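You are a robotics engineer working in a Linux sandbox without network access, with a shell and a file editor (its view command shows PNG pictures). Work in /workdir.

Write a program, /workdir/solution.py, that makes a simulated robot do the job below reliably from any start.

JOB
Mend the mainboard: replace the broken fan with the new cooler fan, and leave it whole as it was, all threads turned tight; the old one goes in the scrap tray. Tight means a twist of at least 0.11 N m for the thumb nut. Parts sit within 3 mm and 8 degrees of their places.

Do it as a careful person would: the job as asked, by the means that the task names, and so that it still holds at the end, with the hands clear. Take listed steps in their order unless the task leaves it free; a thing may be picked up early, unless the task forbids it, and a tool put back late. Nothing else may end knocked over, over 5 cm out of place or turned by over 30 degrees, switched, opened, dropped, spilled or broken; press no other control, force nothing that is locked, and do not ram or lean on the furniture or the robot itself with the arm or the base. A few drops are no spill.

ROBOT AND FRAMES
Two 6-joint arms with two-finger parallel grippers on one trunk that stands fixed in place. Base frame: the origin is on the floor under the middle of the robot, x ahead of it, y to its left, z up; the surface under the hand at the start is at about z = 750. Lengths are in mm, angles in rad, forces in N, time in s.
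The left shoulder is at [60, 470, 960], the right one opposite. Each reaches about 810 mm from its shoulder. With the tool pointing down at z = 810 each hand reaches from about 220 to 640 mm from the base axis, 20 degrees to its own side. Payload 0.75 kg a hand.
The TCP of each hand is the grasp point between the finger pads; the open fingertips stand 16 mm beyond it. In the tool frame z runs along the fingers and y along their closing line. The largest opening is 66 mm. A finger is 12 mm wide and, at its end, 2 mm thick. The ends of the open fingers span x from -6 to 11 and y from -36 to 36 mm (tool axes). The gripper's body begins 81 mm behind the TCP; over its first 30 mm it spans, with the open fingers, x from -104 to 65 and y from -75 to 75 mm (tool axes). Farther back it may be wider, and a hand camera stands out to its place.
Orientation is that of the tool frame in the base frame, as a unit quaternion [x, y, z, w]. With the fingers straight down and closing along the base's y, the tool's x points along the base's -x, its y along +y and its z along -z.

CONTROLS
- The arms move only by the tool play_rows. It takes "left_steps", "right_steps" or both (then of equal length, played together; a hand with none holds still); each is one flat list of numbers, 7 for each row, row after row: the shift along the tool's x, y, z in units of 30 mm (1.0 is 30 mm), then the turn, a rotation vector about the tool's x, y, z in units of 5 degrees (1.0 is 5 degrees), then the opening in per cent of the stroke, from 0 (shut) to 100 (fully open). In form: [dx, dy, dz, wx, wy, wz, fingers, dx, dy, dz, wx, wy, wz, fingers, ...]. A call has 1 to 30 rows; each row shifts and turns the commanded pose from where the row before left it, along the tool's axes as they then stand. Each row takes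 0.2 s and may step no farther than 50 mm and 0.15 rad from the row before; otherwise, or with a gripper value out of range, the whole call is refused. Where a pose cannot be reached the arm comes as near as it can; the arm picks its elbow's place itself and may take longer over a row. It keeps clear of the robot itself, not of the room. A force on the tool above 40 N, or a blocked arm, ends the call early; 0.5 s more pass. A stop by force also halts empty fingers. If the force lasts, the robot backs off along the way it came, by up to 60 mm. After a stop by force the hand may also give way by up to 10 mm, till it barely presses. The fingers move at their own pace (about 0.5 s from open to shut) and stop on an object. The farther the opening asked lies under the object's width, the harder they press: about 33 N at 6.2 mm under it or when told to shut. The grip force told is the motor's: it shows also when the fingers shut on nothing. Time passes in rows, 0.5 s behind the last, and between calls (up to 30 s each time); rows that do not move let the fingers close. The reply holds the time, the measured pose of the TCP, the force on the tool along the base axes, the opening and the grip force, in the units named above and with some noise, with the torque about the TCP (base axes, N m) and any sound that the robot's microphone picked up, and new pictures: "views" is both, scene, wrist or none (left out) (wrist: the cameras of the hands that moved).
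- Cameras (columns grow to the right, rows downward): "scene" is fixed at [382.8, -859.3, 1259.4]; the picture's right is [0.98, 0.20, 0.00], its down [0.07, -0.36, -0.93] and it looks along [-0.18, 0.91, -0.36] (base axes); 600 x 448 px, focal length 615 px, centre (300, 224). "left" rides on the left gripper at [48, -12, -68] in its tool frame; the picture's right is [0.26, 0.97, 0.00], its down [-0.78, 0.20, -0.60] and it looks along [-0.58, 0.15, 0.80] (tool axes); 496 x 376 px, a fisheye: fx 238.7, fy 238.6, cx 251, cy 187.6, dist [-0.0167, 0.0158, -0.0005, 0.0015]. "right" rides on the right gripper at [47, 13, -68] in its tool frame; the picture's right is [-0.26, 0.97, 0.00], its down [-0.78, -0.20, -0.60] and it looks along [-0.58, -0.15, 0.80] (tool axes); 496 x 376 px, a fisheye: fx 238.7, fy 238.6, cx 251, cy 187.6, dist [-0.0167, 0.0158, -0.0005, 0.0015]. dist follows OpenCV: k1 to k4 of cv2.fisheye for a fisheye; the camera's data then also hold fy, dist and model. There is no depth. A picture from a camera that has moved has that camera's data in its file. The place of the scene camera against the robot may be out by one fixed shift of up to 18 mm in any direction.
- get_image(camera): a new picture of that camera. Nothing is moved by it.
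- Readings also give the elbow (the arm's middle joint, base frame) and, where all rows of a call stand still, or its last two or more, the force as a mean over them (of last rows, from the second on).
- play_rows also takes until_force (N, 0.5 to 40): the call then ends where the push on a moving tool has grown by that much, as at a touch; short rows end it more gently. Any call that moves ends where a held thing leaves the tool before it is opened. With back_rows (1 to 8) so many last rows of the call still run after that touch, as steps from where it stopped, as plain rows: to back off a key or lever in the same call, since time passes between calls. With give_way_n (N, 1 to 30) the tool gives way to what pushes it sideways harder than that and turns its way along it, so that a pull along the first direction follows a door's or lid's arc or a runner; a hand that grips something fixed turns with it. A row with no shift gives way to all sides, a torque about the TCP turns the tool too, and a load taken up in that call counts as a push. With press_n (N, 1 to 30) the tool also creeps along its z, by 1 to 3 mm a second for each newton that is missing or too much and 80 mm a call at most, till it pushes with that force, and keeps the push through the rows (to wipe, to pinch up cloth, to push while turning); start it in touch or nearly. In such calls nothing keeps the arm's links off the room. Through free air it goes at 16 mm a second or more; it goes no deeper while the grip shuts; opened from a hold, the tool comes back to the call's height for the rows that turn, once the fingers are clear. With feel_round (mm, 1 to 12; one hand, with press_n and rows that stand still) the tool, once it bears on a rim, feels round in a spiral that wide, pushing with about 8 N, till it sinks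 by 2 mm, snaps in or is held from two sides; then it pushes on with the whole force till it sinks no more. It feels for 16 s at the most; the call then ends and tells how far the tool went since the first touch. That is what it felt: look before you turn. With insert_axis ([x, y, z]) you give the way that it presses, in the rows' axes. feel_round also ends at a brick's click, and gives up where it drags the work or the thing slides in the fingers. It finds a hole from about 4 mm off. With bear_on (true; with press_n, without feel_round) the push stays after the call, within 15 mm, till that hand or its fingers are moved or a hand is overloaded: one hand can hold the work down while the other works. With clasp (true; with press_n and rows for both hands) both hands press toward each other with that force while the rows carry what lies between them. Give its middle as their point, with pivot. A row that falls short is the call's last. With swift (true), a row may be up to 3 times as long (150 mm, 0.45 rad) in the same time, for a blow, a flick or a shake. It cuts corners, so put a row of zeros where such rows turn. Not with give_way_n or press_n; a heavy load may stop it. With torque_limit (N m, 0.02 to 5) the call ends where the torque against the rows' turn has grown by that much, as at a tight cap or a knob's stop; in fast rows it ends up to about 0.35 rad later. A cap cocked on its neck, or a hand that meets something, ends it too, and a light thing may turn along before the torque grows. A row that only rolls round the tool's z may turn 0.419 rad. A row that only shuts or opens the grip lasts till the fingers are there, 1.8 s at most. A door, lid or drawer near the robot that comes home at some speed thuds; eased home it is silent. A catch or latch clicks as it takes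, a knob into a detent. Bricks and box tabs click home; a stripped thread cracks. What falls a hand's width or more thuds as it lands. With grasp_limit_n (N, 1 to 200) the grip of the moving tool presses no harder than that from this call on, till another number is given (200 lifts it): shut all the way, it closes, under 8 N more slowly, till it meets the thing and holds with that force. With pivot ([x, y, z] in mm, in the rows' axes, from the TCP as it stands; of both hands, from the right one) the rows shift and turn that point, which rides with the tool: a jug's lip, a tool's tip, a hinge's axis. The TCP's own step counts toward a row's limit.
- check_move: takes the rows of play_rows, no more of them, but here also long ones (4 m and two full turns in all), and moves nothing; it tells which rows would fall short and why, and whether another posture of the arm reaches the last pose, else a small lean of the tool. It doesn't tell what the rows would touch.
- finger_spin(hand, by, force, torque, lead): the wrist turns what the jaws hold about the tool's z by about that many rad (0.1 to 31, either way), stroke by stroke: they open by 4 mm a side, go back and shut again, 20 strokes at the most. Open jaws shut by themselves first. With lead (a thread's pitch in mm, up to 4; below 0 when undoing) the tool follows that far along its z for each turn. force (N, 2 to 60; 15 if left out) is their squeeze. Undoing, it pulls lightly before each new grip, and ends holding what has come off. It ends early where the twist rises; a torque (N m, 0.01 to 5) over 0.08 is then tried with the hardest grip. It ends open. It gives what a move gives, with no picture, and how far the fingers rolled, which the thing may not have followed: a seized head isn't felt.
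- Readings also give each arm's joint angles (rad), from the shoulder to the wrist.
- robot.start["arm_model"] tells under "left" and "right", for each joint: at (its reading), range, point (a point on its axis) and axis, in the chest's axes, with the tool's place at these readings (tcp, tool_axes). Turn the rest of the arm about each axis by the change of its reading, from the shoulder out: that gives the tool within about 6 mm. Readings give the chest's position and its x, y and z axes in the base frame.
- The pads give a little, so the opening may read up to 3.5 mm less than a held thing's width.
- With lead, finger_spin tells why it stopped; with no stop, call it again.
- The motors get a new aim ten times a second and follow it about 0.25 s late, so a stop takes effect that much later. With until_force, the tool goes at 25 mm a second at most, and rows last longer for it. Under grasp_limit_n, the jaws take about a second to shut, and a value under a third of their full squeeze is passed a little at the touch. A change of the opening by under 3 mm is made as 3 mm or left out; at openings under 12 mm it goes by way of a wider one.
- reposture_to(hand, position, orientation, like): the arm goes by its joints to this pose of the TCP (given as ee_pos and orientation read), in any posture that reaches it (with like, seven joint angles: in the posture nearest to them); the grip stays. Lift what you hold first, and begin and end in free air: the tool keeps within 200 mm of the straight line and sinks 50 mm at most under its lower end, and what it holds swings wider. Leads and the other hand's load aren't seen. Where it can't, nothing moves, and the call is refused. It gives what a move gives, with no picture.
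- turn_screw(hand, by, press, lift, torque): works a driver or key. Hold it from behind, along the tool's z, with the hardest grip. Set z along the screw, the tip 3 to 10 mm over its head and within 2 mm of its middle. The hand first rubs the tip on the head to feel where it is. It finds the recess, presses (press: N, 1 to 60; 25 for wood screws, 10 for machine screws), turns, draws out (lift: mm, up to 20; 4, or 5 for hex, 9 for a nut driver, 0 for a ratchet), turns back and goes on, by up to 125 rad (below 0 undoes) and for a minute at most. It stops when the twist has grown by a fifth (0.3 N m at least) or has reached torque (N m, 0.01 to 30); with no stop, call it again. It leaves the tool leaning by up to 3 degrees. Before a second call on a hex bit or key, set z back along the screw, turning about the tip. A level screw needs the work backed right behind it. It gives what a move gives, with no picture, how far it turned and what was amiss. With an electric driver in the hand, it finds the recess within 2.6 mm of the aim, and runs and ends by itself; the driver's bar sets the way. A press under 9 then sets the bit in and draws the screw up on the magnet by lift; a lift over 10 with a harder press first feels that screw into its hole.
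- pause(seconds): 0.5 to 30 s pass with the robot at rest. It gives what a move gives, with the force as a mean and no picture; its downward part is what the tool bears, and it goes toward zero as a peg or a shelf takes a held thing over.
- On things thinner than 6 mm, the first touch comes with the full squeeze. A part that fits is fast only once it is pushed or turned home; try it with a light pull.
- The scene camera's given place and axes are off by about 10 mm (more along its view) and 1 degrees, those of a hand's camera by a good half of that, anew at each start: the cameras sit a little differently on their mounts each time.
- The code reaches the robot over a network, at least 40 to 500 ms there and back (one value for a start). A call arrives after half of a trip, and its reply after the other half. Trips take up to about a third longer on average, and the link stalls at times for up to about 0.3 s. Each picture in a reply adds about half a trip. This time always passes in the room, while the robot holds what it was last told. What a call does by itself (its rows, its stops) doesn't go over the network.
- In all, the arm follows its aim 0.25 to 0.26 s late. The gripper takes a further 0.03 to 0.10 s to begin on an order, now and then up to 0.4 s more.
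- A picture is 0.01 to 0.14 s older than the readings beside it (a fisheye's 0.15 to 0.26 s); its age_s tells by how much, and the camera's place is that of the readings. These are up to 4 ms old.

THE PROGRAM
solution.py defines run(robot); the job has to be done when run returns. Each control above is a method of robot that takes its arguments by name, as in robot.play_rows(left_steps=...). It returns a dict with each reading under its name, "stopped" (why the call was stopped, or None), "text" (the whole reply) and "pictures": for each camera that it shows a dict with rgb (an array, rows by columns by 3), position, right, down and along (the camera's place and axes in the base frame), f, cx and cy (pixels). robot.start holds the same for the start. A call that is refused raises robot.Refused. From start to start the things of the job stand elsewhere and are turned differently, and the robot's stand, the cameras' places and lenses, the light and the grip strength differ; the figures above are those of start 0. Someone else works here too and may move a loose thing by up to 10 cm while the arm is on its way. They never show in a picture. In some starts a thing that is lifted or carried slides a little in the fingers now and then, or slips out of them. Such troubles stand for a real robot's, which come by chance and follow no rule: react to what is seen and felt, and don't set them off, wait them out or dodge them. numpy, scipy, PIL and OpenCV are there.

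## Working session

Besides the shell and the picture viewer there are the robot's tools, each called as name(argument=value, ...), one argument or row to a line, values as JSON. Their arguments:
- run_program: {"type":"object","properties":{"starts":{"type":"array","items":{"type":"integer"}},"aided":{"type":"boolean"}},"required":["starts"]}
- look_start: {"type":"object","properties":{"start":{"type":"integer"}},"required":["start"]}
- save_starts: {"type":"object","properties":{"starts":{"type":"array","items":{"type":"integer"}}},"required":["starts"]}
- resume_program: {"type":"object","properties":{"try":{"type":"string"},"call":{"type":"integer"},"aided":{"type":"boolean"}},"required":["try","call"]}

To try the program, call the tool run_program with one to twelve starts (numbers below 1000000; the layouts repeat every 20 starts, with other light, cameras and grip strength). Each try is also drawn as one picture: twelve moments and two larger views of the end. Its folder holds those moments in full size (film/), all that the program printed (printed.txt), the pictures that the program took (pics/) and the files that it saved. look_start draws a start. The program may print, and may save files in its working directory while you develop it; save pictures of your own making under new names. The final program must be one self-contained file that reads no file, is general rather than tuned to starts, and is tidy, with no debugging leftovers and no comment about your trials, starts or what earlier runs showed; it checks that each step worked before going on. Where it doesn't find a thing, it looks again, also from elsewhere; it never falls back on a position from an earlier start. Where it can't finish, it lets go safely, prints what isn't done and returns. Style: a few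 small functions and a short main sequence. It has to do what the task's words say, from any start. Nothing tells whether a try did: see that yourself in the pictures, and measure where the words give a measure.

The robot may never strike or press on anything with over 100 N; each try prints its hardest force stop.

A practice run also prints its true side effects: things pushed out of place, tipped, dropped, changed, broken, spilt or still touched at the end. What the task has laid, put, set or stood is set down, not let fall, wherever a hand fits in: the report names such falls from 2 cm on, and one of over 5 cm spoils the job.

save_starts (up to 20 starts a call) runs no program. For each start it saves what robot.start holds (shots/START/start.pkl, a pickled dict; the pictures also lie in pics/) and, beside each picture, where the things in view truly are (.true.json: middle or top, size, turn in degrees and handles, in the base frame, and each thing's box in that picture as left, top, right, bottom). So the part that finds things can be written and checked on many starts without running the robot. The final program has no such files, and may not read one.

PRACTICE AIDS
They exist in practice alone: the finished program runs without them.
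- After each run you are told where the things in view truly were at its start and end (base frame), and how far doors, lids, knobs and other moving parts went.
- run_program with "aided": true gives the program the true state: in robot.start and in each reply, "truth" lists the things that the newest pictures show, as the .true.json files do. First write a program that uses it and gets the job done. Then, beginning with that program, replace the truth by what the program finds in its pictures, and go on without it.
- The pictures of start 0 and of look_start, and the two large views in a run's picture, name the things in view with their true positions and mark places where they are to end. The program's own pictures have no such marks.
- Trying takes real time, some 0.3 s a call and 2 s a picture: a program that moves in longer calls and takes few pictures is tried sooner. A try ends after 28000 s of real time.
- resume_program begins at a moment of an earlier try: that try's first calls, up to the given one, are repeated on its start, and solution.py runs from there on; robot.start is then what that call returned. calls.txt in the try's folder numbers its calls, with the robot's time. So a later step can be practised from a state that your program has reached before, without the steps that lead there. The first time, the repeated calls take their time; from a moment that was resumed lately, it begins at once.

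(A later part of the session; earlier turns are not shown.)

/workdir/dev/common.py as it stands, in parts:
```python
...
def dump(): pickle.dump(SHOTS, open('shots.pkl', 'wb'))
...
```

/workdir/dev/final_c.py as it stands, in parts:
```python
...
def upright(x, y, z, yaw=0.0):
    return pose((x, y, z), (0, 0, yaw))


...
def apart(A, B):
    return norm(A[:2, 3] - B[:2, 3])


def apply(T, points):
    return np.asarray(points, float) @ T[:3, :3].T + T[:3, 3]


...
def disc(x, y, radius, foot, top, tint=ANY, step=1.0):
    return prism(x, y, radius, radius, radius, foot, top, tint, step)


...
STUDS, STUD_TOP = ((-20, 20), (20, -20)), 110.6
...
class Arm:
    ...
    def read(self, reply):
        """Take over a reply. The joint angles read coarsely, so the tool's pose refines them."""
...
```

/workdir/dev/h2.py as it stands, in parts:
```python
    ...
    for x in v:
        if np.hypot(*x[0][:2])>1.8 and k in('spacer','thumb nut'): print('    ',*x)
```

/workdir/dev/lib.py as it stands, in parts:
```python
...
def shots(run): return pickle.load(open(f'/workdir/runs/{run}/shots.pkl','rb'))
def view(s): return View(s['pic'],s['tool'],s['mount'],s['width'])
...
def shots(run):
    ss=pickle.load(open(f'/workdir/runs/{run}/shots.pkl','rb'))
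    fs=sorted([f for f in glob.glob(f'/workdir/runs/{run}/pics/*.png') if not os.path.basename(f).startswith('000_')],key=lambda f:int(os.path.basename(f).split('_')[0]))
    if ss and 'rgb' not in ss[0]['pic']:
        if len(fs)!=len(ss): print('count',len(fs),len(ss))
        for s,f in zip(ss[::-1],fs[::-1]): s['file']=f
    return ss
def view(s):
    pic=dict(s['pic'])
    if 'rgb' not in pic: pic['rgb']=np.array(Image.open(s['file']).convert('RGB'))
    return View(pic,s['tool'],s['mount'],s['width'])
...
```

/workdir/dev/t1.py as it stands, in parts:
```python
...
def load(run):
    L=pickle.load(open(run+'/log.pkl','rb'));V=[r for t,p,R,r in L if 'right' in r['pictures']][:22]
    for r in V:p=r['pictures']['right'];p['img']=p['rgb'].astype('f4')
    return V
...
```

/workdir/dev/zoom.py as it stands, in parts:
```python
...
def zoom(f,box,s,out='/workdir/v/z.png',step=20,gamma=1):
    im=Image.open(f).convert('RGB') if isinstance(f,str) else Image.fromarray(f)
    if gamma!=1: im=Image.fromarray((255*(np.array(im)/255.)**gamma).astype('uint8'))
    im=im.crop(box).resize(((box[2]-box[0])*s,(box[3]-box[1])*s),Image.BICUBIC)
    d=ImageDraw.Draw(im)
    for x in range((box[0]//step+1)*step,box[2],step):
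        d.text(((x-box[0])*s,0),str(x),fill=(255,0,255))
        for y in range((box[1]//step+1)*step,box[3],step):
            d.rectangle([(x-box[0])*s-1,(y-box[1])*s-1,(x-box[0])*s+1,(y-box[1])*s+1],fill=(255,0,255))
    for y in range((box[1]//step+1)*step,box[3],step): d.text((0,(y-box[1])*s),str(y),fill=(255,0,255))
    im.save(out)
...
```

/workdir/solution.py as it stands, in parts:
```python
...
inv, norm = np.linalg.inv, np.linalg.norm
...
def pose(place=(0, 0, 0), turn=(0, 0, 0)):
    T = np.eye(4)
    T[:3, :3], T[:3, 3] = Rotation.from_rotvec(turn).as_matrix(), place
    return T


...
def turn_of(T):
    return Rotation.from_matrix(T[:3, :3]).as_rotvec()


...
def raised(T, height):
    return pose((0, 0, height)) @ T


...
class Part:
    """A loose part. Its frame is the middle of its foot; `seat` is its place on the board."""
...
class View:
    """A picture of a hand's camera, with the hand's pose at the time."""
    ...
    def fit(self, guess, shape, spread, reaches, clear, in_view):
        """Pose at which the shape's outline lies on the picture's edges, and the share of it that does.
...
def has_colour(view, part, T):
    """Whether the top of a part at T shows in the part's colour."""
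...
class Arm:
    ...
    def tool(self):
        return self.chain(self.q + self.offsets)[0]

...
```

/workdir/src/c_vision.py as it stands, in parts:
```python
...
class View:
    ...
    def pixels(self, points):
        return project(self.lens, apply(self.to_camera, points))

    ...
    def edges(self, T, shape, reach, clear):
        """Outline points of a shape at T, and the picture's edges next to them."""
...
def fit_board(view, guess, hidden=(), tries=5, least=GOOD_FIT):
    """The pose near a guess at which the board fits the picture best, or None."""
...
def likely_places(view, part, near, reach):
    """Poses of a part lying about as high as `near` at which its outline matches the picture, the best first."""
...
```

```bash
cd /workdir; cat > dev/h3.py <<'E'
import sys,glob,pickle,numpy as np
sys.path.insert(0,'/workdir')
import solution as S
from solution import *
from PIL import Image
from multiprocessing import Pool
np.set_printoptions(precision=2,suppress=True,linewidth=200)
part=Part("spacer", 6.5, 10, (0,0,93.6), (30, 75), 4.6)
def cands(view,guesses,spread,tries,seed):
    rng=np.random.default_rng(seed);out=[]
    for attempt in range(tries):
        for gi,guess in enumerate(guesses):
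            T = guess @ pose(*np.reshape(rng.normal(size=6) * spread, (2, 3))) if attempt else guess
            T, share = view.fit(T, part.shape, spread, (6, 4, 3, 2, 1.5), view.whole, .9)
            o=inv(guesses[0])@T
            out.append((attempt,gi,share*has_colour(view,part,T),norm((T-guess)[:3,3]),*o[:3,3],*turn_of(o)))
    return np.array(out)
def job(d):
    res=[]
    try: shots=pickle.load(open(d+'/shots.pkl','rb'))
    except Exception: return res
    for s in shots:
        if s['load']=='spacer' and s['tag'].startswith(('see_load','set_down','take_from_bench')):
            try: rgb=np.array(Image.open(f"{d}/pics/{s['call']:03d}_{s['side']}.png").convert('RGB'))
            except Exception: continue
            v=View(dict(s['pic'],rgb=rgb),s['tool'],s['mount'],s['width'])
            g=[raised(v.tool@s['held'],-k) for k in (0,3,6)]
            res.append((d.split('/')[-1]+':%d'%s['call'],s['tag'],cands(v,g,[2,2,2,.01,.08,1e-4],15,0)))
    return res
if __name__=='__main__':
    ds=sorted(sum([glob.glob('/workdir/runs/'+a+'*') for a in ('051','040','038','041')],[]))
    R=sum(Pool(2).map(job,ds),[])
    pickle.dump(R,open('/workdir/dev/h3.pkl','wb'));print(len(R))
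E
export OMP_NUM_THREADS=1; time python3 dev/h3.py
```

```text
45
real	0m7.290s
user	0m13.239s
sys	0m0.271s
```

```bash
cd /workdir; for r in 038 040 041 047 051 052; do d=$(ls -d runs/${r}_* | head -1); echo $d $(ls $d/pics | grep -c png) $(ls $d/pics | grep png | head -8 | tr '\n' ' '); done; cat dev/v1.py; python3 - <<'E'
import pickle
s=pickle.load(open('/workdir/runs/051_start68/shots.pkl','rb'))
print([(x['call'],x['tag'],x['load']) for x in s if x['load']=='spacer'])
E
ls runs/051_start68/pics | grep png | tr '\n' ' '
```

```text
runs/038_start1005 173 000_left.png 000_right.png 000_scene.png 005_right.png 009_right.png 011_right.png 015_right.png 018_right.png
runs/040_start1001 157 000_left.png 000_right.png 000_scene.png 004_right.png 007_right.png 009_right.png 013_right.png 016_right.png
runs/041_start1002 158 000_left.png 000_right.png 000_scene.png 005_right.png 008_right.png 010_right.png 013_right.png 016_right.png
runs/047_start55 152 000_left.png 000_right.png 000_scene.png 004_right.png 007_right.png 009_right.png 012_right.png 015_right.png
runs/051_start49 165 000_left.png 000_right.png 000_scene.png 005_right.png 008_right.png 010_right.png 014_right.png 017_right.png
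runs/052_start76 160 000_left.png 000_right.png 000_scene.png 004_right.png 007_right.png 009_right.png 013_right.png 016_right.png
exec(open('/workdir/dev/lib.py').read())
ims=[]
for a in sys.argv[1:]:
    run,call=a.split(':'); s=[s for s in shots(run) if s['call']==int(call)][0]
    ims.append(label(view(s).lens['rgb'].copy(),a))
    print(a,s['tag'],[(t['name'],t.get('centre'),t.get('tilt')) for t in s['truth'] or [] if any(k in t['name'] for k in('filter','spacer','tray'))])
sheet(ims,3 if len(ims)>4 else 2)
[(221, 'see_load_and_board<take_from_stack', 'spacer'), (225, 'set_down<shift', 'spacer'), (249, 'see_load_and_board<take_from_stack', 'spacer'), (253, 'set_down<shift', 'spacer'), (677, 'take_from_bench<put_on', 'spacer'), (680, 'see_load_and_board<put_on', 'spacer'), (685, 'see_load_and_board<line_up', 'spacer'), (715, 'take_from_bench<put_on', 'spacer'), (718, 'see_load_and_board<put_on', 'spacer'), (720, 'see_load_and_board<line_up', 'spacer')]
000_left.png 000_right.png 000_scene.png 005_right.png 008_right.png 010_right.png 014_right.png 017_right.png 020_right.png 025_right.png 028_right.png 031_right.png 036_left.png 038_left.png 041_left.png 044_left.png 047_left.png 051_left.png 054_left.png 057_left.png 060_left.png 064_right.png 066_right.png 069_right.png 084_right.png 090_right.png 096_right.png 1003_right.png 1010_right.png 1017_right.png 1026_right.png 102_right.png 1045_right.png 1065_right.png 1082_right.png 108_right.png 114_right.png 120_right.png 126_right.png 141_right.png 145_right.png 159_right.png 163_right.png 165_right.png 167_right.png 176_right.png 183_right.png 194_right.png 203_right.png 209_right.png 214_right.png 220_right.png 225_right.png 233_right.png 237_right.png 250_right.png 253_right.png 255_right.png 262_right.png 266_right.png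 281_right.png 284_right.png 286_right.png 291_right.png 296_right.png 310_right.png 313_right.png 316_right.png 323_right.png 325_right.png 329_right.png 344_right.png 347_right.png 349_right.png 356_right.png 358_right.png 362_right.png 377_right.png 380_right.png 382_right.png 387_right.png 389_right.png 394_right.png 409_right.png 413_left.png 417_right.png 419_right.png 423_right.png 425_right.png 429_right.png 440_right.png 446_left.png 448_left.png 465_left.png 468_left.png 470_left.png 485_left.png 489_right.png 493_right.png 495_right.png 503_right.png 507_right.png 518_right.png 523_right.png 525_right.png 529_right.png 532_right.png 534_right.png 577_right.png 580_right.png 582_right.png 594_right.png 597_right.png 602_right.png 624_right.png 628_right.png 630_right.png 635_right.png 637_right.png 640_right.png 642_right.png 648_right.png 651_right.png 655_right.png 679_right.png 682_right.png 684_right.png 690_right.png 693_right.png 700_right.png 722_right.png 725_right.png 727_right.png 735_right.png 738_right.png 744_right.png 762_right.png 765_right.png 767_right.png 774_right.png 777_right.png 779_right.png 794_right.png 797_right.png 799_right.png 804_right.png 807_right.png 812_right.png 824_right.png 833_right.png 839_right.png 848_right.png 854_right.png 875_right.png 895_right.png 916_right.png 929_right.png 948_right.png 963_right.png 966_right.png 968_right.png 973_right.png 976_right.png 981_right.png 989_right.png 996_right.png 
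```

```bash
cd /workdir; python3 - <<'E'
import re
s=open('dev/h3.py').read()
s=s.replace("""    for s in shots:
""","""    fs=sorted((f for f in glob.glob(d+'/pics/*.png') if not f.split('/')[-1].startswith('000')),key=lambda f:int(f.split('/')[-1].split('_')[0]))
    if len(fs)!=len(shots): print('skip',d,len(fs),len(shots));return res
    for s,f in zip(shots,fs):
""").replace("""Image.open(f"{d}/pics/{s['call']:03d}_{s['side']}.png")""","Image.open(f)")
open('dev/h3.py','w').write(s)
E
export OMP_NUM_THREADS=1; time python3 dev/h3.py
cat > dev/h4.py <<'E'
import pickle,numpy as np
np.set_printoptions(precision=2,suppress=True,linewidth=200)
R=pickle.load(open('/workdir/dev/h3.pkl','rb'))
def pick(C,k):
    best=None;bs=-9
    for a in range(15):
        for c in C[C[:,0]==a]:
            if c[2]>.4 and c[2]-k*c[3]>bs: best,bs=c,c[2]-k*c[3]
        if best is not None and best[2]>.7: break
    return best
for k in (0,.01,.02,.03,.05):
    P=[(n,t,pick(C,k)) for n,t,C in R]
    A=np.array([p[2][4:] for p in P if p[2] is not None])
    print('k',k,len(A),'std',A.std(0)*[1,1,1,57,57,57])
    for n,t,c in P:
        if c is not None and (np.hypot(*c[4:6])>1.8 or abs(c[6])>2): print('   ',n,t,c[:7])
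E
python3 dev/h4.py
```

```text
387
k 0 387 std [0.62 0.26 1.11 0.44 1.11 0.01]
    038_start1035:202 set_down<shift [ 7.    2.    0.7   2.32  2.05 -0.68 -4.98]
    038_start1035:594 see_load_and_board<line_up [ 1.    0.    0.77  5.29 -1.91  0.6   4.9 ]
    038_start1035:616 see_load_and_board<put_on [ 6.    1.    0.71  2.51  1.74 -0.6  -4.71]
    038_start47:256 set_down<shift [ 7.    2.    0.66  2.32  2.21 -0.37 -5.38]
    038_start49:241 see_load_and_board<take_from_stack [ 6.    1.    0.68  1.95  1.6  -0.58 -3.97]
    038_start49:245 set_down<shift [ 0.    0.    0.74  4.08 -1.48  0.23  3.79]
    040_start1070:215 see_load_and_board<take_from_stack [ 2.    1.    0.7   2.06  1.89 -0.8  -2.61]
    040_start1070:707 see_load_and_board<line_up [ 0.    1.    0.71  1.6   1.22 -0.47 -2.07]
    040_start1077:645 take_from_bench<put_on [ 2.    1.    0.66  2.47  2.2  -1.04 -3.41]
    040_start1097:241 set_down<shift [11.    2.    0.7   2.43  2.32 -0.67 -5.56]
    040_start1105:268 see_load_and_board<take_from_stack [11.    2.    0.6   3.12  2.45 -1.72 -6.8 ]
    040_start1105:679 see_load_and_board<put_on [ 0.    1.    0.6   2.05  1.62 -0.83 -3.95]
    040_start1105:685 see_load_and_board<line_up [10.    0.    0.64  3.98 -1.51  0.63  3.63]
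    040_start1105:718 take_from_bench<put_on [ 0.    0.    0.66  1.91  1.86 -0.34  0.25]
    051_start62:228 see_load_and_board<take_from_stack [ 6.    1.    0.54  3.63  2.26 -1.58 -5.36]
    051_start62:268 set_down<shift [ 3.    0.    0.59  6.67 -3.03  1.56  5.73]
    051_start68:225 set_down<shift [ 0.    1.    0.76  0.79  0.43 -0.06 -2.32]
    051_start70:219 see_load_and_board<take_from_stack [ 5.    0.    0.61  2.17  2.07 -0.2   0.63]
    051_start70:223 set_down<shift [ 6.    1.    0.7   2.32  1.82 -0.37 -4.41]
    051_start71:251 see_load_and_board<take_from_stack [ 7.    1.    0.68  3.82  2.74 -0.21 -0.31]
    051_start71:282 see_load_and_board<take_from_stack [2.   0.   0.71 1.94 1.93 0.02 0.15]
    051_start71:798 see_load_and_board<put_on [ 2.    1.    0.67  1.57  1.39 -0.68 -3.32]
k 0.01 387 std [0.6  0.25 1.04 0.47 1.07 0.01]
    038_start1035:202 set_down<shift [ 7.    2.    0.7   2.32  2.05 -0.68 -4.98]
    038_start1035:594 see_load_and_board<line_up [ 1.    0.    0.77  5.29 -1.91  0.6   4.9 ]
    038_start1035:616 see_load_and_board<put_on [ 6.    1.    0.71  2.51  1.74 -0.6  -4.71]
    038_start49:245 set_down<shift [ 0.    0.    0.74  4.08 -1.48  0.23  3.79]
    040_start1070:215 see_load_and_board<take_from_stack [ 2.    1.    0.7   2.06  1.89 -0.8  -2.61]
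    040_start1070:250 set_down<shift [ 9.    0.    0.7   2.38 -0.89  0.06  2.2 ]
    040_start1070:707 see_load_and_board<line_up [ 0.    1.    0.71  1.6   1.22 -0.47 -2.07]
    040_start1077:645 take_from_bench<put_on [ 2.    1.    0.66  2.47  2.2  -1.04 -3.41]
    040_start1097:241 set_down<shift [11.    2.    0.7   2.43  2.32 -0.67 -5.56]
    040_start1105:268 see_load_and_board<take_from_stack [11.    2.    0.6   3.12  2.45 -1.72 -6.8 ]
    040_start1105:679 see_load_and_board<put_on [ 0.    1.    0.6   2.05  1.62 -0.83 -3.95]
    040_start1105:685 see_load_and_board<line_up [10.    0.    0.64  3.98 -1.51  0.63  3.63]
    051_start49:742 see_load_and_board<put_on [ 7.    2.    0.72  2.33  1.92 -0.42 -4.72]
    051_start62:268 set_down<shift [ 3.    0.    0.59  6.67 -3.03  1.56  5.73]
    051_start68:225 set_down<shift [ 0.    1.    0.76  0.79  0.43 -0.06 -2.32]
    051_start70:219 see_load_and_board<take_from_stack [ 5.    0.    0.61  2.17  2.07 -0.2   0.63]
    051_start70:223 set_down<shift [ 6.    1.    0.7   2.32  1.82 -0.37 -4.41]
    051_start71:251 see_load_and_board<take_from_stack [ 7.    1.    0.68  3.82  2.74 -0.21 -0.31]
    051_start71:282 see_load_and_board<take_from_stack [2.   0.   0.71 1.94 1.93 0.02 0.15]
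    051_start71:798 see_load_and_board<put_on [ 2.    1.    0.67  1.57  1.39 -0.68 -3.32]
k 0.02 387 std [0.52 0.21 0.82 0.45 0.95 0.01]
    038_start1035:594 see_load_and_board<line_up [ 1.    0.    0.77  5.29 -1.91  0.6   4.9 ]
    038_start1035:616 see_load_and_board<put_on [ 6.    1.    0.71  2.51  1.74 -0.6  -4.71]
    038_start49:245 set_down<shift [ 0.    0.    0.74  4.08 -1.48  0.23  3.79]
    040_start1070:215 see_load_and_board<take_from_stack [ 2.    1.    0.7   2.06  1.89 -0.8  -2.61]
    040_start1070:246 see_load_and_board<take_from_stack [ 2.    1.    0.65  1.15  0.03 -0.71 -2.12]
    040_start1070:250 set_down<shift [ 9.    0.    0.7   2.38 -0.89  0.06  2.2 ]
    040_start1070:707 see_load_and_board<line_up [ 0.    1.    0.71  1.6   1.22 -0.47 -2.07]
    040_start1097:241 set_down<shift [11.    2.    0.7   2.43  2.32 -0.67 -5.56]
    040_start1105:685 see_load_and_board<line_up [ 2.    1.    0.6   1.52  1.16 -0.67 -2.3 ]
    051_start68:225 set_down<shift [ 0.    1.    0.76  0.79  0.43 -0.06 -2.32]
    051_start70:219 see_load_and_board<take_from_stack [ 5.    0.    0.61  2.17  2.07 -0.2   0.63]
    051_start70:223 set_down<shift [ 6.    1.    0.7   2.32  1.82 -0.37 -4.41]
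    051_start71:251 see_load_and_board<take_from_stack [ 7.    1.    0.68  3.82  2.74 -0.21 -0.31]
    051_start71:282 see_load_and_board<take_from_stack [2.   0.   0.71 1.94 1.93 0.02 0.15]
    051_start71:798 see_load_and_board<put_on [ 2.    1.    0.67  1.57  1.39 -0.68 -3.32]
k 0.03 387 std [0.5  0.2  0.72 0.44 0.92 0.01]
    038_start49:245 set_down<shift [ 0.    0.    0.74  4.08 -1.48  0.23  3.79]
    040_start1070:215 see_load_and_board<take_from_stack [ 2.    1.    0.7   2.06  1.89 -0.8  -2.61]
    040_start1070:246 see_load_and_board<take_from_stack [ 2.    1.    0.65  1.15  0.03 -0.71 -2.12]
    040_start1070:250 set_down<shift [ 9.    0.    0.7   2.38 -0.89  0.06  2.2 ]
    040_start1070:707 see_load_and_board<line_up [ 0.    1.    0.71  1.6   1.22 -0.47 -2.07]
    040_start1097:241 set_down<shift [11.    2.    0.7   2.43  2.32 -0.67 -5.56]
    040_start1105:685 see_load_and_board<line_up [ 2.    1.    0.6   1.52  1.16 -0.67 -2.3 ]
    051_start68:225 set_down<shift [ 0.    1.    0.76  0.79  0.43 -0.06 -2.32]
    051_start70:219 see_load_and_board<take_from_stack [ 5.    0.    0.61  2.17  2.07 -0.2   0.63]
    051_start70:223 set_down<shift [ 6.    1.    0.7   2.32  1.82 -0.37 -4.41]
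    051_start71:251 see_load_and_board<take_from_stack [10.    0.    0.66  2.63  2.62 -0.22 -0.13]
    051_start71:282 see_load_and_board<take_from_stack [2.   0.   0.71 1.94 1.93 0.02 0.15]
    051_start71:798 see_load_and_board<put_on [ 2.    1.    0.67  1.57  1.39 -0.68 -3.32]
k 0.05 387 std [0.47 0.19 0.6  0.44 0.93 0.01]
    038_start1035:651 see_load_and_board<line_up [ 2.    1.    0.67  1.11  0.86 -0.48 -2.5 ]
    038_start49:245 set_down<shift [ 0.    0.    0.74  4.08 -1.48  0.23  3.79]
    040_start1070:215 see_load_and_board<take_from_stack [ 2.    1.    0.7   2.06  1.89 -0.8  -2.61]
    040_start1070:246 see_load_and_board<take_from_stack [ 2.    1.    0.65  1.15  0.03 -0.71 -2.12]
    040_start1070:250 set_down<shift [ 9.    0.    0.7   2.38 -0.89  0.06  2.2 ]
    040_start1070:707 see_load_and_board<line_up [ 0.    1.    0.71  1.6   1.22 -0.47 -2.07]
    051_start68:225 set_down<shift [ 0.    1.    0.76  0.79  0.43 -0.06 -2.32]
    051_start70:219 see_load_and_board<take_from_stack [ 5.    0.    0.61  2.17  2.07 -0.2   0.63]
    051_start71:251 see_load_and_board<take_from_stack [10.    0.    0.66  2.63  2.62 -0.22 -0.13]
    051_start71:282 see_load_and_board<take_from_stack [2.   0.   0.71 1.94 1.93 0.02 0.15]
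    051_start71:798 see_load_and_board<put_on [ 2.    1.    0.67  1.57  1.39 -0.68 -3.32]
real	0m58.534s
user	1m49.885s
sys	0m0.675s
```

```bash
cd /workdir; cat > dev/h5.py <<'E'
exec(open('/workdir/dev/h3.py').read().split("if __name__")[0])
R={n:C for n,t,C in pickle.load(open('dev/h3.pkl','rb'))}
ims=[]
for name in sys.argv[1:]:
    run,call=name.split(':');d='runs/'+run
    shots=pickle.load(open(d+'/shots.pkl','rb'))
    fs=sorted((f for f in glob.glob(d+'/pics/*.png') if not f.split('/')[-1].startswith('000')),key=lambda f:int(f.split('/')[-1].split('_')[0]))
    s,f=[(s,f) for s,f in zip(shots,fs) if s['call']==int(call)][0]
    rgb=np.array(Image.open(f).convert('RGB'))
    v=View(dict(s['pic'],rgb=rgb),s['tool'],s['mount'],s['width'])
    C=R[name];col=[]
    for c in (C[0],C[C[:,2].argmax()]):
        T=v.tool@s['held']@pose(c[4:7],c[7:10]);Z=9
        im=cv2.resize(rgb[140:195,205:255,::-1],None,fx=Z,fy=Z,interpolation=cv2.INTER_CUBIC)
        P,uv,ac,sh=v.edges(T,part.shape,1.5,v.whole)
        px=v.pixels(apply(T,P))
        for a,b in zip(px,uv):
            cv2.circle(im,tuple(((a-(205,140)+.5)*Z).astype(int)),2,(0,255,0) if norm(a-b)<.7 else (0,0,255),-1)
        cv2.putText(im,name+' %.2f '%c[2]+str(c[4:7]),(3,14),0,.5,(255,0,255),1);col.append(im)
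    ims.append(np.vstack(col))
cv2.imwrite('v/z.png',np.hstack(ims))
E
python3 dev/h5.py 040_start1097:241 051_start70:223 051_start71:798 040_start1105:268
```

```text
(no output)
```

View /workdir/v/z.png

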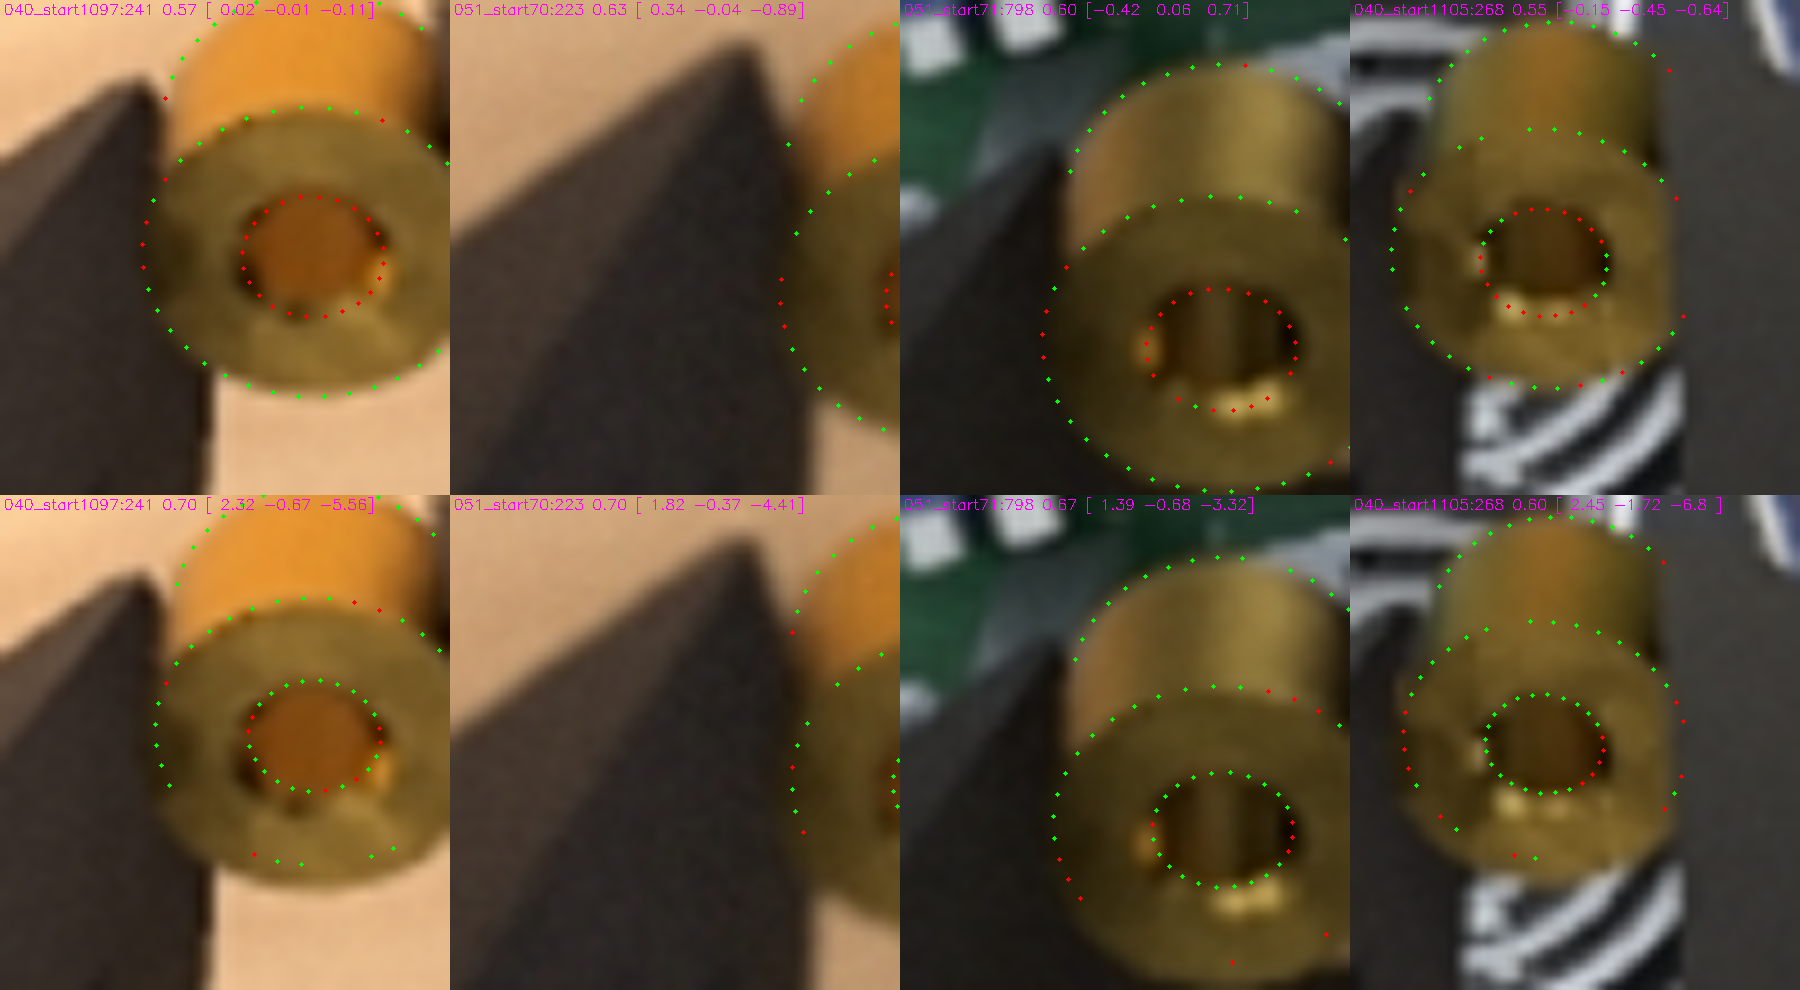

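```bash
cd /workdir; cat > dev/h6.py <<'E'
exec(open('/workdir/dev/h3.py').read().split("if __name__")[0])
def load(d):
    try: shots=pickle.load(open(d+'/shots.pkl','rb'))
    except Exception: return
    fs=sorted((f for f in glob.glob(d+'/pics/*.png') if not f.split('/')[-1].startswith('000')),key=lambda f:int(f.split('/')[-1].split('_')[0]))
    if len(fs)!=len(shots): return
    for s,f in zip(shots,fs):
        yield s,lambda s=s,f=f:View(dict(s['pic'],rgb=np.array(Image.open(f).convert('RGB'))),s['tool'],s['mount'],s['width'])
ds=sorted(sum([glob.glob('/workdir/runs/'+a+'*') for a in ('051','040','038','041')],[]))
if __name__=='__main__':
  for name,half,height,foot,rs in (('spacer',6.5,10,0,np.arange(2.3,3.5,.1)),('thumb nut',9,12,2.8,np.arange(1.7,2.9,.1))):
    outer=np.vstack([disc(0, 0, half, foot, height), disc(0, 0, half, height, np.nan)])
    zs=np.arange(0,1.7,.2);acc=[]
    for d in ds:
        for s,mk in load(d):
            if s['load']==name and s['tag'].startswith(('see_load_and_board<line_up','set_down')):
                v=mk();T,sh=v.fit(v.tool@s['held'],outer,[2,2,2,.01,.08,1e-4],(3,2,1.5),v.whole,.9)
                M=np.zeros((len(rs),len(zs)))
                for i,r in enumerate(rs):
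                    for j,z in enumerate(zs):
                        shp=disc(0,0,r,height-z,height-z,step=.7)
                        P,uv,ac,shown=v.edges(T,shp,1.5,v.whole)
                        M[i,j]=(norm(v.pixels(apply(T,P))-uv,axis=1)<.7).sum()/len(shp) if len(P) else 0
                acc.append(M)
    print(name,len(acc));print('    ',zs);print(np.c_[rs,np.mean(acc,0)])
E
export OMP_NUM_THREADS=1; time python3 dev/h6.py
```

```text
spacer 157
     [0.  0.2 0.4 0.6 0.8 1.  1.2 1.4 1.6]
[[2.3  0.42 0.57 0.63 0.65 0.66 0.6  0.46 0.4  0.38]
 [2.4  0.33 0.43 0.58 0.64 0.65 0.63 0.56 0.45 0.39]
 [2.5  0.26 0.32 0.45 0.59 0.63 0.64 0.62 0.53 0.42]
 [2.6  0.23 0.27 0.34 0.47 0.59 0.63 0.63 0.59 0.47]
 [2.7  0.29 0.3  0.32 0.4  0.53 0.61 0.62 0.58 0.53]
 [2.8  0.41 0.38 0.39 0.39 0.45 0.55 0.57 0.56 0.52]
 [2.9  0.58 0.5  0.46 0.43 0.41 0.44 0.51 0.52 0.5 ]
 [3.   0.72 0.61 0.52 0.45 0.4  0.36 0.41 0.46 0.46]
 [3.1  0.75 0.68 0.54 0.44 0.38 0.33 0.31 0.37 0.42]
 [3.2  0.71 0.67 0.56 0.42 0.34 0.29 0.26 0.28 0.37]
 [3.3  0.6  0.57 0.52 0.41 0.31 0.26 0.24 0.25 0.29]
 [3.4  0.44 0.45 0.44 0.4  0.31 0.25 0.23 0.24 0.26]
 [3.5  0.29 0.33 0.35 0.35 0.33 0.28 0.24 0.24 0.25]]
thumb nut 156
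     [0.  0.2 0.4 0.6 0.8 1.  1.2 1.4 1.6]
[[1.7  0.04 0.08 0.2  0.31 0.38 0.43 0.41 0.34 0.29]
 [1.8  0.07 0.18 0.3  0.37 0.42 0.42 0.35 0.29 0.25]
 [1.9  0.22 0.33 0.39 0.42 0.42 0.36 0.29 0.24 0.22]
 [2.   0.57 0.49 0.48 0.47 0.39 0.3  0.24 0.21 0.19]
 [2.1  0.86 0.7  0.58 0.47 0.33 0.26 0.21 0.19 0.17]
 [2.2  0.95 0.88 0.67 0.44 0.31 0.23 0.19 0.16 0.15]
 [2.3  0.95 0.89 0.67 0.43 0.3  0.23 0.19 0.16 0.14]
 [2.4  0.87 0.74 0.61 0.46 0.32 0.24 0.2  0.17 0.15]
 [2.5  0.62 0.55 0.52 0.48 0.35 0.27 0.21 0.18 0.16]
 [2.6  0.28 0.39 0.42 0.43 0.39 0.29 0.23 0.2  0.17]
 [2.7  0.07 0.22 0.32 0.37 0.39 0.33 0.26 0.21 0.18]
 [2.8  0.02 0.07 0.21 0.29 0.34 0.34 0.29 0.23 0.2 ]]
real	0m30.334s
user	0m29.107s
sys	0m0.658s
```

```bash
cd /workdir; cat > dev/h7.py <<'E'
exec(open('/workdir/dev/h6.py').read().rsplit("if __name__",1)[0])
outer=[disc(0,0,6.5,0,10),disc(0,0,6.5,10,np.nan)]
VAR={'old':outer+[disc(0,0,2.7,10,10,step=.7)],'3.1':outer+[disc(0,0,3.1,10,10,step=.7)],'3.1s1':outer+[disc(0,0,3.1,10,10)],'none':outer}
def job(d):
    res=[]
    for s,mk in load(d):
        if s['load']=='spacer' and s['tag'].startswith(('see_load','set_down','take_from_bench')):
            v=mk();g=[raised(v.tool@s['held'],-k) for k in (0,3,6)];out={}
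            for k,l in VAR.items():
                part.shape=np.vstack(l);out[k]=cands(v,g,[2,2,2,.01,.08,1e-4],15,0)
            res.append((d.split('/')[-1]+':%d'%s['call'],s['tag'],out))
    return res
if __name__=='__main__':
    R=sum(Pool(2).map(job,ds),[]);pickle.dump(R,open('dev/h7.pkl','wb'))
E
cat > dev/h8.py <<'E'
exec(open('/workdir/dev/h4.py').read().split('for k in')[0])
R=pickle.load(open('/workdir/dev/h7.pkl','rb'))
for var in R[0][2]:
  for k in (0,.02):
    P=[(n,t,pick(C[var],k)) for n,t,C in R]
    A=np.array([p[2] for p in P if p[2] is not None])
    print(var,'k',k,len(A),'share',np.percentile(A[:,2],[0,5,50]),'mean',A[:,4:7].mean(0),'std',A[:,4:].std(0)*[1,1,1,57,57,57])
    if var!='old':
      for n,t,c in P:
        if c is not None and (np.hypot(*c[4:6])>1.8 or abs(c[6])>2): print('   ',n,t,c[:7])
E
export OMP_NUM_THREADS=1; time python3 dev/h7.py; python3 dev/h8.py
```

```text
old k 0 387 share [0.51 0.64 0.71] mean [ 0.14 -0.13 -0.09] std [0.62 0.26 1.11 0.44 1.11 0.01]
old k 0.02 387 share [0.51 0.62 0.71] mean [ 0.08 -0.09  0.04] std [0.52 0.21 0.82 0.45 0.95 0.01]
3.1 k 0 387 share [0.62 0.71 0.84] mean [ 0.07 -0.13  0.08] std [0.54 0.21 0.77 0.14 0.85 0.  ]
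    038_start1035:589 see_load_and_board<put_on [ 1.    0.    0.88  6.45 -2.3   0.75  5.98]
    038_start1035:594 see_load_and_board<line_up [ 0.    0.    0.87  5.24 -1.84  0.64  4.87]
    038_start49:245 set_down<shift [ 0.    0.    0.81  4.24 -1.56  0.24  3.94]
    040_start1070:250 set_down<shift [ 0.    0.    0.78  2.66 -1.04  0.15  2.45]
    040_start1105:685 see_load_and_board<line_up [ 1.    0.    0.7   2.99 -1.04  0.28  2.79]
    040_start1105:718 take_from_bench<put_on [ 3.    1.    0.71  3.67  2.   -0.59  0.03]
    051_start62:268 set_down<shift [10.    0.    0.7   7.   -3.23  1.59  6.  ]
    051_start68:225 set_down<shift [ 0.    1.    0.91  0.92  0.37 -0.07 -2.15]
    051_start70:219 see_load_and_board<take_from_stack [ 0.    0.    0.73  2.16  2.09 -0.13  0.49]
    051_start71:251 see_load_and_board<take_from_stack [ 1.    0.    0.83  2.65  2.63 -0.25 -0.13]
    051_start71:282 see_load_and_board<take_from_stack [ 0.    0.    0.8   1.91  1.9  -0.12  0.14]
3.1 k 0.02 387 share [0.62 0.71 0.84] mean [ 0.04 -0.11  0.13] std [0.51 0.19 0.7  0.19 0.84 0.  ]
    038_start1035:589 see_load_and_board<put_on [ 1.    0.    0.88  6.45 -2.3   0.75  5.98]
    038_start1035:594 see_load_and_board<line_up [ 0.    0.    0.87  5.24 -1.84  0.64  4.87]
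    038_start49:245 set_down<shift [ 0.    0.    0.81  4.24 -1.56  0.24  3.94]
    040_start1070:250 set_down<shift [ 0.    0.    0.78  2.66 -1.04  0.15  2.45]
    040_start1105:685 see_load_and_board<line_up [ 1.    0.    0.7   2.99 -1.04  0.28  2.79]
    040_start1105:718 take_from_bench<put_on [ 5.    0.    0.71  1.96  1.83 -0.56  0.4 ]
    051_start68:225 set_down<shift [ 0.    1.    0.91  0.92  0.37 -0.07 -2.15]
    051_start70:219 see_load_and_board<take_from_stack [ 0.    0.    0.73  2.16  2.09 -0.13  0.49]
    051_start71:251 see_load_and_board<take_from_stack [ 1.    0.    0.83  2.65  2.63 -0.25 -0.13]
    051_start71:282 see_load_and_board<take_from_stack [ 0.    0.    0.8   1.91  1.9  -0.12  0.14]
3.1s1 k 0 387 share [0.62 0.71 0.84] mean [ 0.06 -0.12  0.08] std [0.54 0.21 0.77 0.16 0.84 0.  ]
    038_start1035:589 see_load_and_board<put_on [ 1.    0.    0.9   6.43 -2.34  0.79  5.94]
    038_start1035:594 see_load_and_board<line_up [ 0.    0.    0.86  5.18 -1.82  0.64  4.81]
    038_start49:245 set_down<shift [ 0.    0.    0.83  4.2  -1.54  0.25  3.9 ]
    040_start1070:250 set_down<shift [ 0.    0.    0.81  2.7  -1.05  0.14  2.48]
    040_start1105:685 see_load_and_board<line_up [10.    0.    0.71  3.36 -1.22  0.37  3.11]
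    040_start1105:718 take_from_bench<put_on [12.    1.    0.68  3.67  2.05 -0.68 -0.03]
    051_start62:268 set_down<shift [ 3.    0.    0.71  6.83 -3.1   1.63  5.86]
    051_start68:225 set_down<shift [ 0.    2.    0.91  3.68  0.46 -0.09 -2.34]
    051_start70:219 see_load_and_board<take_from_stack [ 0.    0.    0.73  2.16  2.1  -0.13  0.48]
    051_start71:251 see_load_and_board<take_from_stack [ 1.    0.    0.86  2.67  2.66 -0.25 -0.18]
    051_start71:282 see_load_and_board<take_from_stack [ 0.    0.    0.77  1.9   1.89 -0.12  0.15]
3.1s1 k 0.02 387 share [0.62 0.72 0.83] mean [ 0.03 -0.11  0.14] std [0.54 0.21 0.77 0.17 0.83 0.  ]
    038_start1035:589 see_load_and_board<put_on [ 1.    0.    0.9   6.43 -2.34  0.79  5.94]
    038_start1035:594 see_load_and_board<line_up [ 0.    0.    0.86  5.18 -1.82  0.64  4.81]
    038_start1035:651 see_load_and_board<line_up [ 0.    1.    0.73  1.1   0.68 -0.41 -2.24]
    038_start49:245 set_down<shift [ 0.    0.    0.83  4.2  -1.54  0.25  3.9 ]
    040_start1070:250 set_down<shift [ 0.    0.    0.81  2.7  -1.05  0.14  2.48]
    040_start1105:685 see_load_and_board<line_up [10.    0.    0.71  3.36 -1.22  0.37  3.11]
    040_start1105:718 take_from_bench<put_on [ 5.    0.    0.67  1.96  1.84 -0.56  0.39]
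    051_start62:268 set_down<shift [10.    0.    0.72  6.93 -3.19  1.56  5.95]
    051_start68:225 set_down<shift [ 0.    1.    0.9   0.88  0.39 -0.07 -2.2 ]
    051_start70:219 see_load_and_board<take_from_stack [ 0.    0.    0.73  2.16  2.1  -0.13  0.48]
    051_start71:251 see_load_and_board<take_from_stack [ 1.    0.    0.86  2.67  2.66 -0.25 -0.18]
    051_start71:282 see_load_and_board<take_from_stack [ 0.    0.    0.77  1.9   1.89 -0.12  0.15]
none k 0 387 share [0.58 0.72 0.86] mean [ 0.08 -0.12  0.04] std [0.53 0.2  0.76 0.19 0.79 0.  ]
    038_start1035:589 see_load_and_board<put_on [ 0.    0.    0.84  5.79 -2.09  0.71  5.35]
    038_start1035:594 see_load_and_board<line_up [ 0.    0.    0.9   5.3  -1.88  0.64  4.91]
    038_start49:245 set_down<shift [ 0.    0.    0.88  4.11 -1.49  0.22  3.82]
    040_start1070:215 see_load_and_board<take_from_stack [ 0.    1.    0.79  1.94  1.57 -0.68 -2.03]
    040_start1070:250 set_down<shift [ 0.    0.    0.84  2.71 -1.06  0.13  2.49]
    040_start1105:685 see_load_and_board<line_up [10.    0.    0.68  3.5  -1.27  0.45  3.23]
    040_start1105:718 take_from_bench<put_on [ 5.    0.    0.68  1.97  1.86 -0.56  0.34]
    051_start62:268 set_down<shift [ 0.    0.    0.74  5.87 -2.56  1.19  5.14]
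    051_start68:225 set_down<shift [ 0.    2.    0.93  3.56  0.5  -0.09 -2.47]
    051_start70:219 see_load_and_board<take_from_stack [ 0.    0.    0.72  2.15  2.1  -0.11  0.44]
    051_start71:251 see_load_and_board<take_from_stack [ 1.    0.    0.9   2.7   2.68 -0.25 -0.23]
    051_start71:282 see_load_and_board<take_from_stack [ 0.    0.    0.81  1.92  1.92 -0.12  0.1 ]
none k 0.02 387 share [0.58 0.72 0.86] mean [ 0.05 -0.11  0.1 ] std [0.53 0.2  0.75 0.19 0.79 0.  ]
    038_start1035:589 see_load_and_board<put_on [ 0.    0.    0.84  5.79 -2.09  0.71  5.35]
    038_start1035:594 see_load_and_board<line_up [ 0.    0.    0.9   5.3  -1.88  0.64  4.91]
    038_start1035:651 see_load_and_board<line_up [ 0.    1.    0.75  1.07  0.71 -0.42 -2.34]
    038_start49:245 set_down<shift [ 0.    0.    0.88  4.11 -1.49  0.22  3.82]
    040_start1070:215 see_load_and_board<take_from_stack [ 0.    1.    0.79  1.94  1.57 -0.68 -2.03]
    040_start1070:250 set_down<shift [ 0.    0.    0.84  2.71 -1.06  0.13  2.49]
    040_start1105:685 see_load_and_board<line_up [10.    0.    0.68  3.5  -1.27  0.45  3.23]
    040_start1105:718 take_from_bench<put_on [ 5.    0.    0.68  1.97  1.86 -0.56  0.34]
    051_start62:268 set_down<shift [ 0.    0.    0.74  5.87 -2.56  1.19  5.14]
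    051_start68:225 set_down<shift [ 0.    1.    0.92  0.8   0.43 -0.07 -2.32]
    051_start70:219 see_load_and_board<take_from_stack [ 0.    0.    0.72  2.15  2.1  -0.11  0.44]
    051_start71:251 see_load_and_board<take_from_stack [ 1.    0.    0.9   2.7   2.68 -0.25 -0.23]
    051_start71:282 see_load_and_board<take_from_stack [ 0.    0.    0.81  1.92  1.92 -0.12  0.1 ]
real	3m44.544s
user	7m11.651s
sys	0m0.846s
```

```bash
cd /workdir; cat > dev/h9.py <<'E'
exec(open('/workdir/dev/h6.py').read().rsplit("if __name__",1)[0])
outer=[disc(0,0,6.5,0,10),disc(0,0,6.5,10,np.nan)]
VAR={'old':outer+[disc(0,0,2.7,10,10,step=.7)],'3.1':outer+[disc(0,0,3.1,10,10,step=.7)]}
def best(v,g,spread,tries):
    rng=np.random.default_rng(0);b=(None,0)
    for a in range(tries):
        T=g@pose(*np.reshape(rng.normal(size=6)*spread,(2,3))) if a else g
        T,sh=v.fit(T,part.shape,spread,(6,4,3,2,1.5),v.whole,.9)
        if sh>b[1] and has_colour(v,part,T): b=(T,sh)
        if b[1]>.7: break
    return [b[1],*((inv(g)@b[0])[:3,3] if b[0] is not None else [np.nan]*3)]
def job(d):
    res=[];cps=[(int(f[-8:-4]),pickle.load(open(f,'rb'))) for f in sorted(glob.glob(d+'/cp*.pkl'))]
    for s,mk in load(d):
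        cp=[c for n,c in cps if n<=s['call']][-1]
        if cp['part'] not in (5,6): continue
        if s['tag'].startswith('see_on_studs'):
            v=mk();B=fit_board(v,cp['board'],tries=10)
            if B is None: continue
            g=B@upright(*STUDS[cp['part']-5],93.6);out=[]
            for k,l in VAR.items():
                part.shape=np.vstack(l);out+=best(v,g,[.4,.4,3,.005,.005,1e-4],12)
            res.append(('stud',d[-13:]+':%d'%s['call'],out))
        elif s['tag'].startswith('take_from_bench') and not s['load'] and cp['parts'][cp['part']][1] is not None:
            v=mk();out=[]
            for k,l in VAR.items():
                part.shape=np.vstack(l);G=likely_places(v,part,cp['parts'][cp['part']][1],5)
                G=[g for g in G if apart(g,cp['parts'][cp['part']][1])<8]
                out+=best(v,G[0],[3,3,.7,.01,.01,1e-4],1) if G else [0]+[np.nan]*3
            res.append(('bench',d[-13:]+':%d'%s['call'],out))
    return res
if __name__=='__main__':
    R=sum(Pool(2).map(job,ds),[])
    for kind in ('stud','bench'):
        A=np.array([r[2] for r in R if r[0]==kind]);print(kind,len(A))
        for j in (0,4): print('  ',np.percentile(A[:,j],[0,2,5,25,50]),np.nanmean(A[:,j+1:j+4],0),np.nanstd(A[:,j+1:j+4],0),np.nanmax(abs(A[:,j+1:j+4]),0))
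        for r in R:
            if r[0]==kind and (r[2][4]<.6 or abs(r[2][7])>2): print('     ',r[1],np.array(r[2]))
E
export OMP_NUM_THREADS=1; time python3 dev/h9.py
```

```text
stud 100
   [0. 0. 0. 0. 0.] [0.05 0.14 0.81] [0.41 0.38 1.45] [1.02 0.99 6.13]
   [0. 0. 0. 0. 0.] [0.   0.12 0.43] [0.34 0.32 1.84] [1.06 0.93 6.56]
      038_start1035:576 [ 0. nan nan nan  0. nan nan nan]
      038_start1035:604 [ 0. nan nan nan  0. nan nan nan]
      038_start1045:645 [ 0. nan nan nan  0. nan nan nan]
      038_start1045:671 [ 0. nan nan nan  0. nan nan nan]
      s/038_start46:680 [ 0. nan nan nan  0. nan nan nan]
      s/038_start46:712 [ 0. nan nan nan  0. nan nan nan]
      s/038_start47:597 [ 0. nan nan nan  0. nan nan nan]
      s/038_start47:621 [0.1  0.5  0.17 2.02 0.    nan  nan  nan]
      s/038_start48:629 [ 0. nan nan nan  0. nan nan nan]
      s/038_start48:665 [ 0. nan nan nan  0. nan nan nan]
      s/038_start49:689 [ 0. nan nan nan  0. nan nan nan]
      s/038_start49:730 [ 0. nan nan nan  0. nan nan nan]
      s/038_start50:672 [ 0. nan nan nan  0. nan nan nan]
      s/038_start50:707 [ 0. nan nan nan  0. nan nan nan]
      s/038_start51:698 [ 0. nan nan nan  0. nan nan nan]
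      s/038_start51:741 [ 0.05 -0.17 -0.5   6.13  0.     nan   nan   nan]
      s/038_start52:693 [ 0. nan nan nan  0. nan nan nan]
      s/038_start52:720 [ 0. nan nan nan  0. nan nan nan]
      s/038_start53:715 [ 0. nan nan nan  0. nan nan nan]
      s/038_start53:751 [0.25 0.82 0.75 1.33 0.23 0.36 0.68 1.4 ]
      s/038_start54:702 [ 0. nan nan nan  0. nan nan nan]
      s/038_start54:738 [ 0.14 -0.4  -0.83  4.85  0.09  0.27  0.55  0.38]
      040_start1001:734 [ 0. nan nan nan  0. nan nan nan]
      040_start1001:775 [ 0. nan nan nan  0. nan nan nan]
      040_start1002:713 [ 0. nan nan nan  0. nan nan nan]
      040_start1002:758 [ 0. nan nan nan  0. nan nan nan]
      040_start1005:644 [ 0. nan nan nan  0. nan nan nan]
      040_start1005:676 [ 0. nan nan nan  0. nan nan nan]
      040_start1014:740 [ 0. nan nan nan  0. nan nan nan]
      040_start1014:782 [ 0. nan nan nan  0. nan nan nan]
      040_start1027:659 [ 0. nan nan nan  0. nan nan nan]
      040_start1027:693 [ 0.28  1.02  0.99  0.95  0.23 -0.06 -0.32  4.81]
      040_start1042:658 [ 0. nan nan nan  0. nan nan nan]
      040_start1042:689 [ 0. nan nan nan  0. nan nan nan]
      040_start1070:664 [ 0. nan nan nan  0. nan nan nan]
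      040_start1070:693 [ 0. nan nan nan  0. nan nan nan]
      040_start1075:649 [ 0. nan nan nan  0. nan nan nan]
      040_start1075:684 [ 0. nan nan nan  0. nan nan nan]
      040_start1077:594 [ 0. nan nan nan  0. nan nan nan]
      040_start1077:634 [ 0. nan nan nan  0. nan nan nan]
      040_start1095:603 [ 0. nan nan nan  0. nan nan nan]
      040_start1095:636 [ 0. nan nan nan  0. nan nan nan]
      040_start1097:653 [ 0. nan nan nan  0. nan nan nan]
      040_start1097:694 [ 0. nan nan nan  0. nan nan nan]
      040_start1105:660 [ 0. nan nan nan  0. nan nan nan]
      040_start1105:709 [ 0. nan nan nan  0. nan nan nan]
      041_start1002:761 [ 0. nan nan nan  0. nan nan nan]
      041_start1002:814 [ 0. nan nan nan  0. nan nan nan]
      041_start1042:701 [ 0. nan nan nan  0. nan nan nan]
      041_start1042:728 [ 0. nan nan nan  0. nan nan nan]
      041_start1075:639 [ 0. nan nan nan  0. nan nan nan]
      041_start1075:674 [ 0. nan nan nan  0. nan nan nan]
      s/051_start49:730 [ 0. nan nan nan  0. nan nan nan]
      s/051_start49:756 [ 0. nan nan nan  0. nan nan nan]
      s/051_start62:252 [ 0.54 -0.12  0.23  1.46  0.56  0.03  0.36  1.19]
      s/051_start62:757 [ 0. nan nan nan  0. nan nan nan]
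      s/051_start62:789 [ 0.     nan   nan   nan  0.08  0.   -0.13  1.45]
      s/051_start66:777 [ 0. nan nan nan  0. nan nan nan]
      s/051_start66:810 [ 0.11 -0.53 -0.33 -0.63  0.11 -0.66 -0.55 -0.96]
      s/051_start67:243 [0.58 0.21 0.43 1.07 0.59 0.42 0.24 0.32]
      s/051_start67:644 [ 0. nan nan nan  0. nan nan nan]
      s/051_start67:678 [ 0. nan nan nan  0. nan nan nan]
      s/051_start68:664 [ 0. nan nan nan  0. nan nan nan]
      s/051_start68:703 [ 0. nan nan nan  0. nan nan nan]
      s/051_start69:716 [ 0. nan nan nan  0. nan nan nan]
      s/051_start69:750 [ 0. nan nan nan  0. nan nan nan]
      s/051_start70:241 [ 0.66  0.32  0.06 -0.16  0.55 -1.06 -0.11 -6.56]
      s/051_start70:669 [ 0. nan nan nan  0. nan nan nan]
      s/051_start70:697 [ 0. nan nan nan  0. nan nan nan]
      s/051_start71:274 [ 0.59  0.33 -0.03 -0.15  0.57  0.06  0.09  0.62]
      s/051_start71:751 [ 0. nan nan nan  0. nan nan nan]
      s/051_start71:783 [ 0.07  0.92  0.98 -1.27  0.09  0.88  0.93 -1.81]
      s/051_start72:661 [ 0. nan nan nan  0. nan nan nan]
      s/051_start72:694 [ 0.29  0.3   0.48 -1.15  0.24  0.37  0.79 -1.39]
      s/051_start73:795 [ 0. nan nan nan  0. nan nan nan]
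      s/051_start73:871 [ 0.3   0.84  0.82 -1.36  0.33  0.12 -0.07  5.21]
      s/051_start74:686 [ 0. nan nan nan  0. nan nan nan]
      s/051_start74:727 [ 0. nan nan nan  0. nan nan nan]
      s/051_start75:633 [ 0. nan nan nan  0. nan nan nan]
      s/051_start75:671 [ 0.23 -0.18 -0.35  1.    0.23 -0.18 -0.35  0.6 ]
bench 154
   [0.   0.7  0.72 0.77 0.8 ] [ 0.47 -0.2  -0.03] [0.4  0.3  0.15] [1.38 0.92 0.42]
   [0.   0.59 0.63 0.73 0.79] [ 0.5  -0.2  -0.08] [0.41 0.33 0.15] [1.43 1.02 0.44]
      038_start1035:606 [ 0.73  0.87 -0.63  0.03  0.59  0.83 -0.68 -0.  ]
      038_start1045:647 [ 0.7   1.09 -0.59  0.03  0.58  1.07 -0.6   0.04]
      s/038_start49:693 [ 0. nan nan nan  0. nan nan nan]
      s/038_start54:740 [ 0.77  0.39 -0.37 -0.03  0.59  0.3  -0.39 -0.06]
      040_start1042:661 [ 0.73  0.92  0.14 -0.15  0.59 -0.09  0.16 -0.14]
real	0m12.507s
user	0m22.883s
sys	0m0.478s
```

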